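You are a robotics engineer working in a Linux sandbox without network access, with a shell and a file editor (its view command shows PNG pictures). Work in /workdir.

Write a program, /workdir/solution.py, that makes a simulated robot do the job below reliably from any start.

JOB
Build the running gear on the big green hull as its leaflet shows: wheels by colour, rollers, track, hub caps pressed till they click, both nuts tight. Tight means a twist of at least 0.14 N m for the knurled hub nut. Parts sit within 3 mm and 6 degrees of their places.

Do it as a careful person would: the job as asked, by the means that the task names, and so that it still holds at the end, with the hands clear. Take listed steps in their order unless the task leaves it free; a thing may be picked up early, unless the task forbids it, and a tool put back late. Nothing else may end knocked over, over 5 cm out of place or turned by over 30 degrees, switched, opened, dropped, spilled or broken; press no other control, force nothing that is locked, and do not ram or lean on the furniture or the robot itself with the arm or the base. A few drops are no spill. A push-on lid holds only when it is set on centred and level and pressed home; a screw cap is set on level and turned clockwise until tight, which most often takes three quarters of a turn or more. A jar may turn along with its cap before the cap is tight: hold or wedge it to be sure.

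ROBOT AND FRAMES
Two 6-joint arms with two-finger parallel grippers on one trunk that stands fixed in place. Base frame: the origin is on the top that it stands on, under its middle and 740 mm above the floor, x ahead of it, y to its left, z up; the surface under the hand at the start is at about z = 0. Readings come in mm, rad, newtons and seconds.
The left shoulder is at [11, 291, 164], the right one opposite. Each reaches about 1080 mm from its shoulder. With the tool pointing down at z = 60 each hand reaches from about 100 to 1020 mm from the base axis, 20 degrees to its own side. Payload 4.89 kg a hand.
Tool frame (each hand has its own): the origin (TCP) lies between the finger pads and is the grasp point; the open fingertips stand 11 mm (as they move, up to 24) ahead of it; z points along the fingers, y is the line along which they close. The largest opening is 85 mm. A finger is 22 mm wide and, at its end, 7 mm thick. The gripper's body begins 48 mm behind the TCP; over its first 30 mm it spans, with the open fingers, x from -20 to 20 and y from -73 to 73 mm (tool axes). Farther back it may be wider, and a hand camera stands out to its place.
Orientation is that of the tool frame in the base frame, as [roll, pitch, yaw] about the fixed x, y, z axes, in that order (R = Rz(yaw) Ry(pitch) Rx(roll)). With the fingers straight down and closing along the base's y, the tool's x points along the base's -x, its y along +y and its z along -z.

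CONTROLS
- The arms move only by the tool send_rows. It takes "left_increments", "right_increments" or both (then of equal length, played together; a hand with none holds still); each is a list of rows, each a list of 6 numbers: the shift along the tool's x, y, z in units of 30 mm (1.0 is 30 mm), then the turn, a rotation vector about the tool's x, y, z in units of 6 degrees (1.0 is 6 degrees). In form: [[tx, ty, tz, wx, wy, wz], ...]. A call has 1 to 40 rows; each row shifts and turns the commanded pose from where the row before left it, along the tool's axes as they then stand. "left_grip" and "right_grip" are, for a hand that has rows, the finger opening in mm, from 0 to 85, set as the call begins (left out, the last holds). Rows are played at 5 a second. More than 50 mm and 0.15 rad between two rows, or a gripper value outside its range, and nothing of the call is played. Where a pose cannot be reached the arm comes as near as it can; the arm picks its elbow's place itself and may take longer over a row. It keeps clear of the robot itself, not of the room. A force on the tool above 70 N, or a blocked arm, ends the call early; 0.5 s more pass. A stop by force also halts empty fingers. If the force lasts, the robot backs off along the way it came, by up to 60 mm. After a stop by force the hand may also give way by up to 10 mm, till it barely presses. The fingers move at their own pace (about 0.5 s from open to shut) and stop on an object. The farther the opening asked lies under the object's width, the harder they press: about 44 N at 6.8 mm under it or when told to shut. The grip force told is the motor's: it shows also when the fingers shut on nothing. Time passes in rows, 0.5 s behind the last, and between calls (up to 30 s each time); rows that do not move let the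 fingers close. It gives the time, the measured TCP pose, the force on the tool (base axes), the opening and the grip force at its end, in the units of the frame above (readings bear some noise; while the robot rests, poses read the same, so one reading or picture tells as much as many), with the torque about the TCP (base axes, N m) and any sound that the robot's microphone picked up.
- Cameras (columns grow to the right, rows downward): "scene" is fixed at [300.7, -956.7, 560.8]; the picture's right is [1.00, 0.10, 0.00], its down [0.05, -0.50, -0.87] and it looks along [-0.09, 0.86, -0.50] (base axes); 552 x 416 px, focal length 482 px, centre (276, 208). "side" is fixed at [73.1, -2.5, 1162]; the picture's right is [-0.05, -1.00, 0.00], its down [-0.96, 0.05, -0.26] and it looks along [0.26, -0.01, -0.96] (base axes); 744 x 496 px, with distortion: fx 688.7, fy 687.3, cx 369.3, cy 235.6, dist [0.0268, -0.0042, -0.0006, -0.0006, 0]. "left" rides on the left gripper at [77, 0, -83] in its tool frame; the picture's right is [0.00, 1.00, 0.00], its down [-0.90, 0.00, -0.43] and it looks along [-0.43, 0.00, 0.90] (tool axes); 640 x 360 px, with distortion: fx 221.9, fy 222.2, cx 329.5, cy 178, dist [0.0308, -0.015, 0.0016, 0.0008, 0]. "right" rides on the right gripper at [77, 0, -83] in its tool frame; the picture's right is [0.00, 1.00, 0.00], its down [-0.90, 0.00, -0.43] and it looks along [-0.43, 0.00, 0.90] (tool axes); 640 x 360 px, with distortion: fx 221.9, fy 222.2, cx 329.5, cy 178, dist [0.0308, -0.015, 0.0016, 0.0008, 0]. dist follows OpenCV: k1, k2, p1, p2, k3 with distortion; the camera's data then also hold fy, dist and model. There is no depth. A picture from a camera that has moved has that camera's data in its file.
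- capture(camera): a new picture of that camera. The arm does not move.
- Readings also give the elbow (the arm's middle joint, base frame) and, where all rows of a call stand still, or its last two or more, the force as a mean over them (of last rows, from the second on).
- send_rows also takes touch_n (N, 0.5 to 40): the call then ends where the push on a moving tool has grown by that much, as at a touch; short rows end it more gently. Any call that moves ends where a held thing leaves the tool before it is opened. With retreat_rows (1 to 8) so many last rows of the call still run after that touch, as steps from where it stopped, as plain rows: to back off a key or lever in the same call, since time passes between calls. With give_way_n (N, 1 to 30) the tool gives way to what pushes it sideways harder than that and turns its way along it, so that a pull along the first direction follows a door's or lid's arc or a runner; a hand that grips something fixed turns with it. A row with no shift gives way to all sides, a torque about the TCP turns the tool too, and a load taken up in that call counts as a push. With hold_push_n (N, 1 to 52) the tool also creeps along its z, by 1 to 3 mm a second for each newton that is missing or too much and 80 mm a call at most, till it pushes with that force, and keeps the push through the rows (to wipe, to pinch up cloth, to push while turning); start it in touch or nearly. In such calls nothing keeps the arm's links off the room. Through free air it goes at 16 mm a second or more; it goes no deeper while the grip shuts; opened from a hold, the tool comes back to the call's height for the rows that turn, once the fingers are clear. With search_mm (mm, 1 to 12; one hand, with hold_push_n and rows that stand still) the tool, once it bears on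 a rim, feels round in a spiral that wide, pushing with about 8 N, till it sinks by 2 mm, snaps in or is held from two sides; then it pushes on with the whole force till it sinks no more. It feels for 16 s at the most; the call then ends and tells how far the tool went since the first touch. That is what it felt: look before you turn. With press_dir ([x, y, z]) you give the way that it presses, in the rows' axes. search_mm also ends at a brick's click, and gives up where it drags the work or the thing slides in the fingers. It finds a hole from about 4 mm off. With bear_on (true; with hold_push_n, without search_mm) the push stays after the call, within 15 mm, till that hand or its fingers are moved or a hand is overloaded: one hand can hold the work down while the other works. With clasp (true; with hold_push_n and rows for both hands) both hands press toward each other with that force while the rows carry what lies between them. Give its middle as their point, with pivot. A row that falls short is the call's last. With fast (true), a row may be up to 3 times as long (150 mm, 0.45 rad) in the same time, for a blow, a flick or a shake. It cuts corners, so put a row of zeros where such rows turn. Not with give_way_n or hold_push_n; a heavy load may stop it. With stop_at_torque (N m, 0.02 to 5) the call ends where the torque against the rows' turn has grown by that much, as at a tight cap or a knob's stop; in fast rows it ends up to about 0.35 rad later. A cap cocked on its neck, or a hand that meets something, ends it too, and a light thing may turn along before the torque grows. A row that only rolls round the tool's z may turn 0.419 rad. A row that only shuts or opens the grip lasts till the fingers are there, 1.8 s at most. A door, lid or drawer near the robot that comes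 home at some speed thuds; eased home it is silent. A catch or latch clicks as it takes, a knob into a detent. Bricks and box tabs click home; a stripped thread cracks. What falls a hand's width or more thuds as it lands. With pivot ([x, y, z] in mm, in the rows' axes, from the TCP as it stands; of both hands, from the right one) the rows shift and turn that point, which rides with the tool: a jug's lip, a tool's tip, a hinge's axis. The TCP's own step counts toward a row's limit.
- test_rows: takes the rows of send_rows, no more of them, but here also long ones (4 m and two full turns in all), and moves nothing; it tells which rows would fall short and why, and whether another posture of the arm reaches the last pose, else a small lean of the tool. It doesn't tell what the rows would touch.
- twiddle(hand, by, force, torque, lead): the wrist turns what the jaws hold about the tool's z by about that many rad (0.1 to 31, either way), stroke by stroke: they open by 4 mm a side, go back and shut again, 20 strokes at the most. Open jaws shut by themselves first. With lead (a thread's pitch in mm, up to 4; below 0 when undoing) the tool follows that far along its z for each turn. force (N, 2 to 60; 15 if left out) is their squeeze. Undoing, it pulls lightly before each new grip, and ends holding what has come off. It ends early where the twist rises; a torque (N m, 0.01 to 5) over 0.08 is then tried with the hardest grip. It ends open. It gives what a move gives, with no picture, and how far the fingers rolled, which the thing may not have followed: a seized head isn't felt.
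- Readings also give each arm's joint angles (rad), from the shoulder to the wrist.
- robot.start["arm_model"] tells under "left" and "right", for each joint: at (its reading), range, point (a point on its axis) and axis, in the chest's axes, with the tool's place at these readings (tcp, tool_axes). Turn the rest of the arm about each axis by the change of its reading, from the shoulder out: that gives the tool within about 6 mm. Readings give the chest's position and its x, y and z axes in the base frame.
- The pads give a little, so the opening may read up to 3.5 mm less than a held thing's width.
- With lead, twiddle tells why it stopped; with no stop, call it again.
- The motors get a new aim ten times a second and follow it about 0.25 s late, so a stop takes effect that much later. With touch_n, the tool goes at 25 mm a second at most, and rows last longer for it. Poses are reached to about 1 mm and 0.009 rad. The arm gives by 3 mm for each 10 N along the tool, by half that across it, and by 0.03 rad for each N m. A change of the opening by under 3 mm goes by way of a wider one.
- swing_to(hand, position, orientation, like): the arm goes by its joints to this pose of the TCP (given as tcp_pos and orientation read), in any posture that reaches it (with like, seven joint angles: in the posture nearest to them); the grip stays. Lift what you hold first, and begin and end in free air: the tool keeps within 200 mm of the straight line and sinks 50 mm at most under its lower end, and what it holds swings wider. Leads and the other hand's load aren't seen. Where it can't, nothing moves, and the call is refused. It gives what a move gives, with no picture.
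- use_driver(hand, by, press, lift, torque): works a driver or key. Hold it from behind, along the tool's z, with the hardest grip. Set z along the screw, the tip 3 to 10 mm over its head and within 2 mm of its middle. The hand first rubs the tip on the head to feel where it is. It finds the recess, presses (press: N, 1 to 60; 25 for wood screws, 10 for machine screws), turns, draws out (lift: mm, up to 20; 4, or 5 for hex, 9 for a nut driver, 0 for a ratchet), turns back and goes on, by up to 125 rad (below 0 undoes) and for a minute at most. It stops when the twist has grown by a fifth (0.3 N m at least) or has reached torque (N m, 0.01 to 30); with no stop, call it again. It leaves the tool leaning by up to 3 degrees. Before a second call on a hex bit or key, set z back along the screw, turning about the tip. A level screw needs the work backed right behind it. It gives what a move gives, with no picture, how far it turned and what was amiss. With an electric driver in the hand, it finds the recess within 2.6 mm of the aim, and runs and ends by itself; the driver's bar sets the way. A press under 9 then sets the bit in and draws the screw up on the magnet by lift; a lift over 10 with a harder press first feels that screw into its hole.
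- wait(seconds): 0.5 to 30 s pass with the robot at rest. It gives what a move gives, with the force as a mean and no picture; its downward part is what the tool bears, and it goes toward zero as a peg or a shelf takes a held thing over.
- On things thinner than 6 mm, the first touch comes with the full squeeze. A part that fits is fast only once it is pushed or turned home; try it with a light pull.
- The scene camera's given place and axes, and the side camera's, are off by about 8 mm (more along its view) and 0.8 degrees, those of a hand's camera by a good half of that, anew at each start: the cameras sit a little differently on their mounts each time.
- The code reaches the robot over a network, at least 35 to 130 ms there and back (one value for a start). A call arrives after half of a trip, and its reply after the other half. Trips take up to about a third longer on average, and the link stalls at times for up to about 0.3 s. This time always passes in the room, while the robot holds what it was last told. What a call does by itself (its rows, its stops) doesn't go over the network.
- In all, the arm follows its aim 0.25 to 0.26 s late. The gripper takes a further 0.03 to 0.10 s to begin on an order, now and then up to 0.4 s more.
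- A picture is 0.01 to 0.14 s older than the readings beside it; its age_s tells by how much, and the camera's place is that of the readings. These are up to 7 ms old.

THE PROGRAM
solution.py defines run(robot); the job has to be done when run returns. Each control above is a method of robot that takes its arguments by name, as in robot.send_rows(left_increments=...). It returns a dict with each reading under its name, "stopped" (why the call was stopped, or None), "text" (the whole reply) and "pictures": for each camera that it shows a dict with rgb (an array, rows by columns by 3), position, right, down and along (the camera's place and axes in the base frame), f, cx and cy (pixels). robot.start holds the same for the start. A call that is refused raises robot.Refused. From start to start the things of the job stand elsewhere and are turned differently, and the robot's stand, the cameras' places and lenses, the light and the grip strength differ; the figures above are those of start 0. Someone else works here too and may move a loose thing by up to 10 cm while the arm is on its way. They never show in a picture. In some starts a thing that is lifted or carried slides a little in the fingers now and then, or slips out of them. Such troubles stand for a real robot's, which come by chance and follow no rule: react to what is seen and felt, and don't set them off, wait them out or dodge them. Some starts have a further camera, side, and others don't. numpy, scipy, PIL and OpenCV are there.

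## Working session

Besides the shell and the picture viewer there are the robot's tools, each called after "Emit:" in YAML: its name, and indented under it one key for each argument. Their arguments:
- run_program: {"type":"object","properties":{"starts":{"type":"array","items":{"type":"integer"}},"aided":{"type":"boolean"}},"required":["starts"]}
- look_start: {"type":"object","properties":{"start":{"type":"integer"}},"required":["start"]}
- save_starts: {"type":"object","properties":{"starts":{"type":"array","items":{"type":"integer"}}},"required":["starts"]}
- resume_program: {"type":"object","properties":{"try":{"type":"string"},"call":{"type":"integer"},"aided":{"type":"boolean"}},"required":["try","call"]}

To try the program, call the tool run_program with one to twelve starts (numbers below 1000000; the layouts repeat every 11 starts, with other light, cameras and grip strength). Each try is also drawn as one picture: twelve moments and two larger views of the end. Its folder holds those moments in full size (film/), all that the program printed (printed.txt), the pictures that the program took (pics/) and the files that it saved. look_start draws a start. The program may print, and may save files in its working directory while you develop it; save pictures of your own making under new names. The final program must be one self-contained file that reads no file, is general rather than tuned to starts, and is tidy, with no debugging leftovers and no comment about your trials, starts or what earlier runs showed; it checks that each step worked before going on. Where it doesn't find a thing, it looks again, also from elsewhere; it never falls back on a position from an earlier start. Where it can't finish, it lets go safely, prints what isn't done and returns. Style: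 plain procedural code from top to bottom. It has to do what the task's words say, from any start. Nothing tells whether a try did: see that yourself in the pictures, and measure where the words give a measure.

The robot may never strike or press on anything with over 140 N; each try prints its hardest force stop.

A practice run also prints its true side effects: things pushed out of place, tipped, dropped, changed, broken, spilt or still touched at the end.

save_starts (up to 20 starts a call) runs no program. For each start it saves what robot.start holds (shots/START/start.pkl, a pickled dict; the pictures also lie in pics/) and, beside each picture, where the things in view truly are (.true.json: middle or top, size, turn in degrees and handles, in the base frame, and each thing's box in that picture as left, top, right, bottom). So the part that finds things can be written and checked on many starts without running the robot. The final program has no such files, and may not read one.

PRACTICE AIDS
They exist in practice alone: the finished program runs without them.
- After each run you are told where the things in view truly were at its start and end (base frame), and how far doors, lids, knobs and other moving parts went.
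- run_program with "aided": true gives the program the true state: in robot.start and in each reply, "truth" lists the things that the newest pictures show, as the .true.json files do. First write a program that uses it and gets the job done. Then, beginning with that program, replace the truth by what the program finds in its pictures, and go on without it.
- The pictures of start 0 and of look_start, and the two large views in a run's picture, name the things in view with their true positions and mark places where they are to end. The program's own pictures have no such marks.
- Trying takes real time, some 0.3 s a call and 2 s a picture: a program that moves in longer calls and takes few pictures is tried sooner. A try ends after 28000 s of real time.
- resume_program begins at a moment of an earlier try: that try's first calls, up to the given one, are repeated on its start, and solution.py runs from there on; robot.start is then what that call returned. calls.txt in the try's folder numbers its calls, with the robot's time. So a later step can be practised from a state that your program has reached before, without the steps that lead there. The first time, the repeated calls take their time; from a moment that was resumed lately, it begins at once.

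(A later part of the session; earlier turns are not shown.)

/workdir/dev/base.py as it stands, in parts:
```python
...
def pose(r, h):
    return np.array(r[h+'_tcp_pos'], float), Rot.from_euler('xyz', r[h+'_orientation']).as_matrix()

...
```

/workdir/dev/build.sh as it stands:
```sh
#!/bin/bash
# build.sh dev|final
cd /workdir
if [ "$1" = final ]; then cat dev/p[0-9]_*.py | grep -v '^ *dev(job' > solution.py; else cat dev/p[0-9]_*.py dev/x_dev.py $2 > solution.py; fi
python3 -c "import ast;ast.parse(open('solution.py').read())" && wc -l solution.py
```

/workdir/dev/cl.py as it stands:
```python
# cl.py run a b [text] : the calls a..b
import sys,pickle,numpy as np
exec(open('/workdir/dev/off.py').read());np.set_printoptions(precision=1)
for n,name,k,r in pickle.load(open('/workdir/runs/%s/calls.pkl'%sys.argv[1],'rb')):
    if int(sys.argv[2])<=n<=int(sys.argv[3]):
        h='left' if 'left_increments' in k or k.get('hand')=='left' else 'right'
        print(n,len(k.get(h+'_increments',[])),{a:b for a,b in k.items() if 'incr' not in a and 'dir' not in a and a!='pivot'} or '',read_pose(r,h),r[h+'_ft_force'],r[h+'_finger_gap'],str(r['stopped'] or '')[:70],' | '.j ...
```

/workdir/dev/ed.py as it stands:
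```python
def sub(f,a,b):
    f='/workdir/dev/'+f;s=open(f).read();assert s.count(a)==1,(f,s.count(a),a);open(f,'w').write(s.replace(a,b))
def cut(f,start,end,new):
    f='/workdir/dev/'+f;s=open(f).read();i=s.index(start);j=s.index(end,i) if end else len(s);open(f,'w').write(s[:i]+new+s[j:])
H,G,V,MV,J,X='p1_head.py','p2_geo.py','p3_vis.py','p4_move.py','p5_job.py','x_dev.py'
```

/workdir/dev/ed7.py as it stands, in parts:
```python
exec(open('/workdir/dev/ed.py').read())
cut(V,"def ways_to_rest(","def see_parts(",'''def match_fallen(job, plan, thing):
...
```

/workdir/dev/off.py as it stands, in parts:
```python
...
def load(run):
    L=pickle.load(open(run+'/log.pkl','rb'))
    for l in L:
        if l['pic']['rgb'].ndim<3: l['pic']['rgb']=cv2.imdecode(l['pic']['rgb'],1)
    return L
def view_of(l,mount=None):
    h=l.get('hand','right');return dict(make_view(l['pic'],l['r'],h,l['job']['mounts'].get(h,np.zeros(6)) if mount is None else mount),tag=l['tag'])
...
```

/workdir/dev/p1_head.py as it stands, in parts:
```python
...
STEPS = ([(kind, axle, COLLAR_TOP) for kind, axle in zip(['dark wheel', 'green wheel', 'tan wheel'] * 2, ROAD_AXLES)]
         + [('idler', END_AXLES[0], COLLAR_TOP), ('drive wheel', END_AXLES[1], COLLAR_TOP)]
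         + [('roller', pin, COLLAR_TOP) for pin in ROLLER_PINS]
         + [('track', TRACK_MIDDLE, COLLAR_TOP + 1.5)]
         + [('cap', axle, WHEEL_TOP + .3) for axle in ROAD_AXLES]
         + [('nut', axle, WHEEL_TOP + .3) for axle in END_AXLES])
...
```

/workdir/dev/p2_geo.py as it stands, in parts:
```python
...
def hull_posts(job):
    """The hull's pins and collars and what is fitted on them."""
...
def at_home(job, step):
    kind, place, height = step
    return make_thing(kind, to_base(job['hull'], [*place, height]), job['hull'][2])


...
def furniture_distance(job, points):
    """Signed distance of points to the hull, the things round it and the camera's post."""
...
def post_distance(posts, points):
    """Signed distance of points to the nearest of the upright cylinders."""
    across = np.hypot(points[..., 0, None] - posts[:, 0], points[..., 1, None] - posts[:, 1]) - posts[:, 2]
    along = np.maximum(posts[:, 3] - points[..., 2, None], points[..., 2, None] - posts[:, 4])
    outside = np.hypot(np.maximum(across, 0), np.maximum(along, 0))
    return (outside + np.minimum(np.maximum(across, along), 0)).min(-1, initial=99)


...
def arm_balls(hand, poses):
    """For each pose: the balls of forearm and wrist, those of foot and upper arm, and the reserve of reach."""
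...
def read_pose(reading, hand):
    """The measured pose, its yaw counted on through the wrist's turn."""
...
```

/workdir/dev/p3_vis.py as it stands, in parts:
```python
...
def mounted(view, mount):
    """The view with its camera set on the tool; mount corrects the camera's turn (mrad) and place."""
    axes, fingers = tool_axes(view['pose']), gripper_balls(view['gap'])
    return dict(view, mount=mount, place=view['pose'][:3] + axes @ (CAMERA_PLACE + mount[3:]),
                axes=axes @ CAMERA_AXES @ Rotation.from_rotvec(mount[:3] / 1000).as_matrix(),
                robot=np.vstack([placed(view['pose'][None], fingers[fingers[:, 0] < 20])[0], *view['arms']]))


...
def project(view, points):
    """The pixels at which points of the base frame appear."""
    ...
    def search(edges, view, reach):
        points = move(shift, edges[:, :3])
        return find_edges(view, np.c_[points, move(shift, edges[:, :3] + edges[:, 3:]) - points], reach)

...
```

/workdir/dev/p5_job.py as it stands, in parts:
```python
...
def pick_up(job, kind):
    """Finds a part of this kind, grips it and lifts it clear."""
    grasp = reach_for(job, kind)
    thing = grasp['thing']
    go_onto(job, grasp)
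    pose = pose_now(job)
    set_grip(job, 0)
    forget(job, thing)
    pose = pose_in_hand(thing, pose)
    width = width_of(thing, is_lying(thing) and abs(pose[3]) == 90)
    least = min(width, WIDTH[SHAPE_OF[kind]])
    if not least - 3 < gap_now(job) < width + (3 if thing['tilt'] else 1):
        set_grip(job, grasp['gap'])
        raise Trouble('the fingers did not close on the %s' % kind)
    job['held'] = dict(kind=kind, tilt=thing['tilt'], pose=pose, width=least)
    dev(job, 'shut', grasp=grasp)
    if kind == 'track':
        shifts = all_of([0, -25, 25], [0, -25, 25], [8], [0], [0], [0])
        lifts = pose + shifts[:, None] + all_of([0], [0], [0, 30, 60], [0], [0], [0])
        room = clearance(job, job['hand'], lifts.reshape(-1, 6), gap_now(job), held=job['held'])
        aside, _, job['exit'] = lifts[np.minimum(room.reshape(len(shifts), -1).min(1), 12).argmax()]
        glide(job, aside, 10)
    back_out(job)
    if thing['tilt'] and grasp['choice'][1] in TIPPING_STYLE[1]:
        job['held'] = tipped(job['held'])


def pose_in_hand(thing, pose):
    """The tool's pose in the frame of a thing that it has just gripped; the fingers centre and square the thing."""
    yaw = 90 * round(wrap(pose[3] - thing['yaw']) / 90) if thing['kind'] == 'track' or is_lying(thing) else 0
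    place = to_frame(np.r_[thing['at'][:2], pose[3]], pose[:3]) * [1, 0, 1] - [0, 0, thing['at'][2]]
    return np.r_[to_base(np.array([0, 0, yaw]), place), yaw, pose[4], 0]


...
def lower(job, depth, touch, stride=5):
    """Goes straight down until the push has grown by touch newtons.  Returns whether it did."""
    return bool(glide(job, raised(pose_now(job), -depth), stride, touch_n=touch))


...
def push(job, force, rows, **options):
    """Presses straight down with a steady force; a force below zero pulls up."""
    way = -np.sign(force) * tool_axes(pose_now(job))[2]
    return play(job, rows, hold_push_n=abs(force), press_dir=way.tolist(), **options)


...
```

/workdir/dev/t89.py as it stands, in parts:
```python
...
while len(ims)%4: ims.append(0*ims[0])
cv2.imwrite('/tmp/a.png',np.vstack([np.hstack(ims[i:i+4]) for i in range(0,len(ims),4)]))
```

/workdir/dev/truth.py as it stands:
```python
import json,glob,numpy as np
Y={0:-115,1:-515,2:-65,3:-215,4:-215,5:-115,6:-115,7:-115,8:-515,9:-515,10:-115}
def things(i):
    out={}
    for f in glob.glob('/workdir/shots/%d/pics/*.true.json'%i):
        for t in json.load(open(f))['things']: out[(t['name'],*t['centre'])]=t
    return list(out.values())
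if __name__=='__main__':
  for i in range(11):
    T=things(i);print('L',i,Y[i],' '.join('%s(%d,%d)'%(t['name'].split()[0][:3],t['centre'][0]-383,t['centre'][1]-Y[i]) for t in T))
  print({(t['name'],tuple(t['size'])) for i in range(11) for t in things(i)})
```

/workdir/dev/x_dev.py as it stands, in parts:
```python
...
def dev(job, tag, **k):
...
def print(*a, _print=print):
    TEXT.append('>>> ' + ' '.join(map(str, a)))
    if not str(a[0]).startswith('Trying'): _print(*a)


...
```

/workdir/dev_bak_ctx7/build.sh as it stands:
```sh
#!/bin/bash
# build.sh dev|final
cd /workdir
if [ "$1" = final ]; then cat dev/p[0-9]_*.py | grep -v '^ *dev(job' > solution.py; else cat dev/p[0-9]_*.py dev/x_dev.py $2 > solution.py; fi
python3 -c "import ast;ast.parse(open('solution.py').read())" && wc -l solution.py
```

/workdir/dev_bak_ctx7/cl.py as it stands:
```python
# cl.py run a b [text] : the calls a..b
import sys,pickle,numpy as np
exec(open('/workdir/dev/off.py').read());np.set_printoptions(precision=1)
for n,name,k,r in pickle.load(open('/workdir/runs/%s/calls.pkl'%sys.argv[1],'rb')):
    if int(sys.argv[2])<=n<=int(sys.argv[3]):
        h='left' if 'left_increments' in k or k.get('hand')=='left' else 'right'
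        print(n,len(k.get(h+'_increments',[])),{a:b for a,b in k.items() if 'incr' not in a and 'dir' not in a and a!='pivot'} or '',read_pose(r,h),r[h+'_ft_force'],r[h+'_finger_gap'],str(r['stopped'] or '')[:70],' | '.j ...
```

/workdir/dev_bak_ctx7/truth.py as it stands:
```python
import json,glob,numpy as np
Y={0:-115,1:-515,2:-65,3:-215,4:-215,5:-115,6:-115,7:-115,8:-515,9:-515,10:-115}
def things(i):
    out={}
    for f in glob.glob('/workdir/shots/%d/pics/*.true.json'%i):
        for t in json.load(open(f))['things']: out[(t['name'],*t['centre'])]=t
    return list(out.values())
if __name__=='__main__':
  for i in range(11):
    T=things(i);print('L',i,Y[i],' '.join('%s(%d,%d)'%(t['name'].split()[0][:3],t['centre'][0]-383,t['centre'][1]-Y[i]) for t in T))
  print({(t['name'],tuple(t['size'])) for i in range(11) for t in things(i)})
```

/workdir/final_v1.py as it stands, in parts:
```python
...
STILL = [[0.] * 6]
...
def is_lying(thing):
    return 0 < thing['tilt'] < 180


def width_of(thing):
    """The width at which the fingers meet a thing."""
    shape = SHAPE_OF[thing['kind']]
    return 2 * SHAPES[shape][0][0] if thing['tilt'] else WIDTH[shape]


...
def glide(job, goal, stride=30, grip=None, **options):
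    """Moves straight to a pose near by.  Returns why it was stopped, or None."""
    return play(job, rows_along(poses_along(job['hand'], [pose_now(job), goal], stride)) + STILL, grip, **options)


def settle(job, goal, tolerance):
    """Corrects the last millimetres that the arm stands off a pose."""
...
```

```bash
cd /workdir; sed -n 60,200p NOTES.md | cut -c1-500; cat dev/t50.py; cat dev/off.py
```

```text
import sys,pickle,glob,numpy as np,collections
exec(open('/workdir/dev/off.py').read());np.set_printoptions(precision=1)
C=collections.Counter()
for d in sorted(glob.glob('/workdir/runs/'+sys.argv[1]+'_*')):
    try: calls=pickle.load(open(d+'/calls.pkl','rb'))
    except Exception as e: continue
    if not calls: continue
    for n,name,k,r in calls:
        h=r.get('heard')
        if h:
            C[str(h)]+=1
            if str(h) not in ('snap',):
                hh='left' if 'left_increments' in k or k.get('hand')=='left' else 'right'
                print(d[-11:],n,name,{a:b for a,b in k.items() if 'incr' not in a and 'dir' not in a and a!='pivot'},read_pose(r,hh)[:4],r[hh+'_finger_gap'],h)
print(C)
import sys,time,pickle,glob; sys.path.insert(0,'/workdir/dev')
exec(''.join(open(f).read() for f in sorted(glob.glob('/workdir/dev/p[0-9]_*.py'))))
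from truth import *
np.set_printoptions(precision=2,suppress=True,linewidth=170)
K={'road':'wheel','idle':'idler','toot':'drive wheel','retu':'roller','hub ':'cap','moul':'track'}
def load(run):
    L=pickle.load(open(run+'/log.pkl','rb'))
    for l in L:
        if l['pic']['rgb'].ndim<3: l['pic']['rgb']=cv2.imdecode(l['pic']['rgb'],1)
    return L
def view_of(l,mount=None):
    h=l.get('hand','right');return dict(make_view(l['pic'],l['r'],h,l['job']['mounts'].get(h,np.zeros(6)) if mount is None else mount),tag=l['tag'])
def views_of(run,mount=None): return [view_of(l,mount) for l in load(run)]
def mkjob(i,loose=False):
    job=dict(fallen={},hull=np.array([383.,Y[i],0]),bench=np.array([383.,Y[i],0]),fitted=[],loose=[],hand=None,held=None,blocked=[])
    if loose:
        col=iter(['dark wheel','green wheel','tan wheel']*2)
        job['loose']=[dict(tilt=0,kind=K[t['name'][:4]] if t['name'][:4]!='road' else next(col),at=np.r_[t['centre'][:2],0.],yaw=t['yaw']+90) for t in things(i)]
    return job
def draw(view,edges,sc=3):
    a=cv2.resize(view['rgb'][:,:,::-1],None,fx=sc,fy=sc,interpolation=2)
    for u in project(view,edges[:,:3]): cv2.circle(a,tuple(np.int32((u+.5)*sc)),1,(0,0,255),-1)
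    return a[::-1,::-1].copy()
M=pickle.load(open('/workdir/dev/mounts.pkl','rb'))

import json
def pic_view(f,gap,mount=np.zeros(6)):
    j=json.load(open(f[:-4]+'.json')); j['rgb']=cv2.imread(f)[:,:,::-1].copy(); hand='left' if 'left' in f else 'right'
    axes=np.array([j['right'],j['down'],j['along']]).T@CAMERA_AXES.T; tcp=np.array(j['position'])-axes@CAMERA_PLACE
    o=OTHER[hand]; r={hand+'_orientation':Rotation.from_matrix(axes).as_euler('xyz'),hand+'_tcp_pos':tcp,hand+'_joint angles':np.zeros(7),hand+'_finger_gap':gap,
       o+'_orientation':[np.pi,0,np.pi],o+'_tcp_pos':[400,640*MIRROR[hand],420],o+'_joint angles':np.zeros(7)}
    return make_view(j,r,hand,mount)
```

```bash
cd /workdir; grep -a 'thumb' runs/*/log.txt | cut -c1-170; grep -ac "'pop'" runs/*/log.txt | grep -v ':0'; python3 - <<'E'
import pickle,collections
C=collections.Counter()
calls=pickle.load(open('runs/028_start78/calls.pkl','rb'))
for n,name,k,r in calls:
    if r.get('heard'): print(n,name,r['heard'],r['time'])
L=pickle.load(open('runs/028_start78/log.pkl','rb'))
print([(l['n'],l['tag']) for l in L if l['n']>395])
E
sed -n 405,425p runs/028_start78/calls.txt
```

```text
runs/020_start52/log.txt:c378 t519 12  thumb F[-3.5, 0.8, 17.2] M[0.06, 0.14, -0.03] g0.1 z=183.76 snap
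runs/022_start4/log.txt:c291 t511 2  thumb F[-4.1, -2.5, 16.9] M[-0.03, 0.11, 0.02] g0.0 z=178.96 
runs/022_start4/log.txt:c296 t518 2  thumb F[-5.9, -3.8, 27.0] M[-0.08, 0.15, 0.01] g0.0 z=178.86 
runs/022_start4/log.txt:c301 t524 2  thumb F[-7.3, -5.2, 40.1] M[-0.13, 0.17, -0.01] g0.0 z=178.96 
runs/025_start2/log.txt:c349 t640 2  thumb F[-3.1, -3.2, 18.2] M[-0.11, 0.06, 0.01] g0.0 z=184.86 
runs/028_start74/log.txt:c382 t538 13  thumb F[-2.3, 1.1, 17.3] M[0.03, 0.01, -0.04] g0.3 z=183.76 snap
runs/028_start74/log.txt:c434 t612 15  thumb F[-2.7, 3.0, 18.0] M[0.06, 0.08, -0.01] g0.0 z=183.56 snap
runs/028_start78/log.txt:c416 t611 14  thumb F[-1.3, 1.0, 17.6] M[0.04, 0.02, 0.02] g0.0 z=184.66 
runs/013_start25/log.txt:1
runs/013_start31/log.txt:1
runs/017_start36/log.txt:1
runs/017_start41/log.txt:1
runs/020_start52/log.txt:1
runs/025_start2/log.txt:1
runs/028_start74/log.txt:2
runs/028_start78/log.txt:1
356 send_rows snap 524.2
381 send_rows snap 561.6
410 send_rows snap 602.6
411 send_rows pop 604.8
415 send_rows snap 609.2
440 send_rows snap 646.4
468 send_rows snap 687.7
492 send_rows snap 720.1
[(396, 'shut'), (402, 'check_over_hull'), (421, 'confirm'), (429, 'shut'), (433, 'check_over_hull'), (448, 'confirm'), (456, 'shut'), (460, 'check_over_hull'), (476, 'confirm'), (481, 'shut'), (487, 'check_over_hull'), (495, 'left'), (499, 'confirm'), (507, 'shut'), (513, 'check_over_hull'), (531, 'left'), (536, 'confirm'), (547, 'pull_out'), (551, 'confirm'), (559, 'shut'), (566, 'check_over_hull'), (588, 'left')]
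405 594.5 s send_rows
406 595.7 s send_rows
407 596.9 s send_rows
408 599.4 s send_rows
409 601.0 s send_rows
410 602.6 s send_rows
411 604.8 s send_rows
412 606.2 s send_rows
413 606.3 s test_rows
414 607.4 s send_rows
415 609.2 s send_rows
416 610.9 s send_rows
417 611.9 s send_rows
418 612.9 s test_rows
419 617.3 s send_rows
420 617.4 s test_rows
421 617.5 s capture
422 619.2 s send_rows
423 622.5 s send_rows
424 623.7 s send_rows
425 624.9 s send_rows
```

View /workdir/runs/028_start78/film.png

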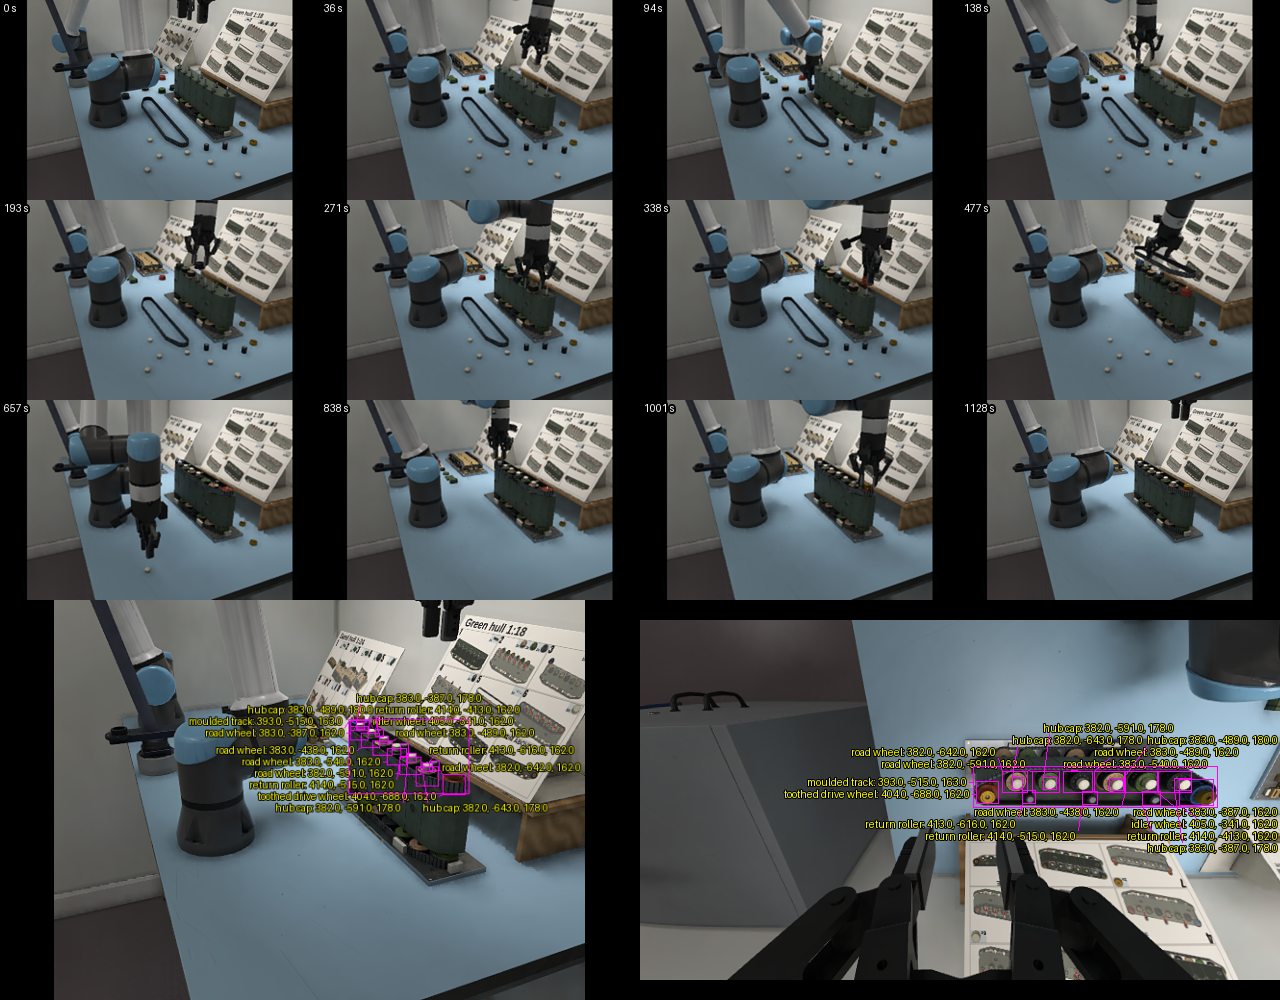

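```bash
cd /workdir; cp -r dev dev_bak_ctx11
python3 - <<'E'
exec(open('/workdir/dev/ed.py').read())
sub(J,'''    pose = pose_in_hand(thing, pose)
    width = width_of(thing, is_lying(thing) and abs(pose[3]) == 90)''','''    in_hand = pose_in_hand(thing, pose)
    width = width_of(thing, is_lying(thing) and abs(in_hand[3]) == 90)''')
sub(J,"tilt=thing['tilt'], pose=pose, width=least)","tilt=thing['tilt'], pose=in_hand, width=least)")
E
diff <(sed -n '/^def pick_up/,/^def pose_in_hand/p' final_v1.py) <(sed -n '/^def pick_up/,/^def pose_in_hand/p' dev/p5_job.py)
python3 - <<'E'
import pickle
calls=pickle.load(open('/workdir/runs/028_start78/calls.pkl','rb'))
C={n:(name,k) for n,name,k,r in calls if n in (414,415,416,417)}
open('/workdir/dev/e12.py','w').write('''

CALLS = %r
def run(robot):
    out = open('probe.txt', 'w')
    def P(*a): out.write(' '.join(map(str, a)) + '\\n'); out.flush()
    def cap(r):
        t = [t for t in r.get('truth') or [] if 'cap' in t['name'] and abs(t['centre'][1] + 489) < 10 and t['centre'][2] > 100]
        return t and t[0]['centre']
    def do(name, **k):
        r = getattr(robot, name)(**k)
        P(name, {a: b for a, b in k.items() if 'incr' not in a and 'dir' not in a}, r.get('time'), r.get('right_tcp_pos'), r.get('right_ft_force'), 'heard', r.get('heard'), 'heard' in r['text'], cap(r))
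        return r
    P('start', robot.start.get('heard'), robot.start['right_tcp_pos'], cap(robot.start))
    for n in (414, 415, 416, 417):
        do(CALLS[n][0], **CALLS[n][1])
    t = time.process_time()
    while time.process_time() - t < 1: pass
    r = do('test_rows', right_increments=STILL); P(list(r), r['text'][:300])
    r = do('capture', camera='right'); P(list(r))
    do('wait', seconds=3); do('capture', camera='right')
    job = dict(robot=robot, now=do('wait', seconds=.5), hand='right', heard='', held=None)
    for force in (18, 18, 28, 40, 18):
        over = np.array([383, -489, 222, 20, 0, 0.])
        glide(job, over); settle(job, over, .6)
        for step in (lambda: lower(job, 20, 4, 3), lambda: push(job, force, STILL * 5), lambda: glide(job, over, 15)):
            step(); r = job['now']; P('  ', force, r['right_tcp_pos'], r['right_ft_force'], r.get('heard'), cap(r))
        do('wait', seconds=2); do('capture', camera='right')
    out.close()
''' % C)
E
dev/build.sh dev dev/e12.py
```

```text
9c9,12
<     if not WIDTH[SHAPE_OF[kind]] - 3 < gap_now(job) < width_of(thing) + 3:
---
>     in_hand = pose_in_hand(thing, pose)
>     width = width_of(thing, is_lying(thing) and abs(in_hand[3]) == 90)
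>     least = min(width, WIDTH[SHAPE_OF[kind]])
>     if not least - 3 < gap_now(job) < width + (3 if thing['tilt'] else 1):
12c15,16
<     job['held'] = dict(kind=kind, tilt=thing['tilt'], pose=pose_in_hand(thing, pose))
---
>     job['held'] = dict(kind=kind, tilt=thing['tilt'], pose=in_hand, width=least)
>     dev(job, 'shut', grasp=grasp)
1897 solution.py
```

Emit:
resume_program:
  try: "028_start78"
  call: 413
  aided: true

```text
start 78: the program ran to its end; ended at 678 s after 53 calls; force stops 3, the hardest at 78 N; side effects: none; picture: runs/029_start78/film.png
truly, at the start (base frame, mm): road wheel middle [174.0, -258.0, 10.0], turned -92.0 degrees; road wheel middle [149.0, -183.0, 10.0], turned 165.0 degrees; road wheel middle [290.0, -205.0, 10.0], turned -90.0 degrees; road wheel middle [417.0, -253.0, 10.0], turned -98.0 degrees; road wheel middle [353.0, -265.0, 10.0], turned -92.0 degrees; road wheel middle [151.0, -93.0, 10.0], turned 59.0 degrees; idler wheel middle [547.0, -252.0, 10.0], turned 2.0 degrees; toothed drive wheel middle [423.0, -100.0, 10.0], turned -159.0 degrees; return roller middle [304.0, -746.0, 10.0], turned -95.0 degrees; return roller middle [405.0, -804.0, 10.0], turned -21.0 degrees; return roller middle [362.0, -763.0, 10.0], turned -28.0 degrees; moulded track middle [240.0, -513.0, 9.0], turned -91.0 degrees; hub cap middle [155.0, -633.0, 6.0], turned -171.0 degrees; hub cap middle [96.0, -771.0, 6.0], turned -124.0 degrees; hub cap middle [150.0, -726.0, 6.0], turned 95.0 degrees; hub cap middle [278.0, -810.0, 6.0], turned 69.0 degrees
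truly, at the end (base frame, mm): road wheel middle [383.0, -540.0, 162.0], turned -92.0 degrees; road wheel middle [148.0, -184.0, 10.0], turned 162.0 degrees; road wheel middle [383.0, -489.0, 162.0], turned -141.0 degrees; road wheel middle [382.0, -386.0, 162.0], turned -124.0 degrees; road wheel middle [382.0, -438.0, 162.0], turned 14.0 degrees; road wheel middle [151.0, -93.0, 10.0], turned 59.0 degrees; idler wheel middle [547.0, -252.0, 10.0], turned 2.0 degrees; toothed drive wheel middle [423.0, -100.0, 10.0], turned -159.0 degrees; return roller middle [304.0, -746.0, 10.0], turned -95.0 degrees; return roller middle [405.0, -804.0, 10.0], turned -21.0 degrees; return roller middle [362.0, -763.0, 10.0], turned -28.0 degrees; moulded track middle [391.0, -487.0, 151.0], turned -92.0 degrees; hub cap middle [155.0, -633.0, 6.0], turned -171.0 degrees; hub cap middle [96.0, -771.0, 6.0], turned -124.0 degrees; hub cap middle [153.0, -713.0, 8.0], turned 179.0 degrees; hub cap middle [278.0, -810.0, 6.0], turned 69.0 degrees
```

```bash
cd /workdir; cut -c1-260 runs/029_start78/probe.txt | head -12; dev/build.sh final; python3 dev/lint.py
```

```text
start None [377.8, -461.8, 228.9] []
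send_rows {'right_grip': 0.0} 605.3 [379.9, -461.8, 214.8] [0.7, 0.1, 0.1] heard None False []
send_rows {'touch_n': 4} 607.5 [379.2, -461.5, 194.8] [-0.5, -0.8, 1.5] heard None False []
send_rows {'hold_push_n': 18} 609.1 [380.4, -463.3, 189.5] [-3.0, -1.6, 15.6] heard None False []
send_rows {} 610.2 [381.5, -461.7, 193.7] [1.4, -4.3, -1.5] heard None False []
test_rows {} None None None heard None False []
['stopped', 'text', 'every row is in reach', 'truth', 'pictures'] every row is in reach
capture {'camera': 'right'} None None None heard None False []
['stopped', 'text', 'taken', 'truth', 'pictures']
wait {'seconds': 3} 615.1 [382.0, -461.5, 194.0] [0.9, -4.4, -0.2] heard None False []
capture {'camera': 'right'} None None None heard None False []
wait {'seconds': 0.5} 616.3 [382.0, -461.5, 194.1] [0.9, -4.7, -0.4] heard None False []
1776 solution.py
unused top ['run']
no doc []
1776 lines
```

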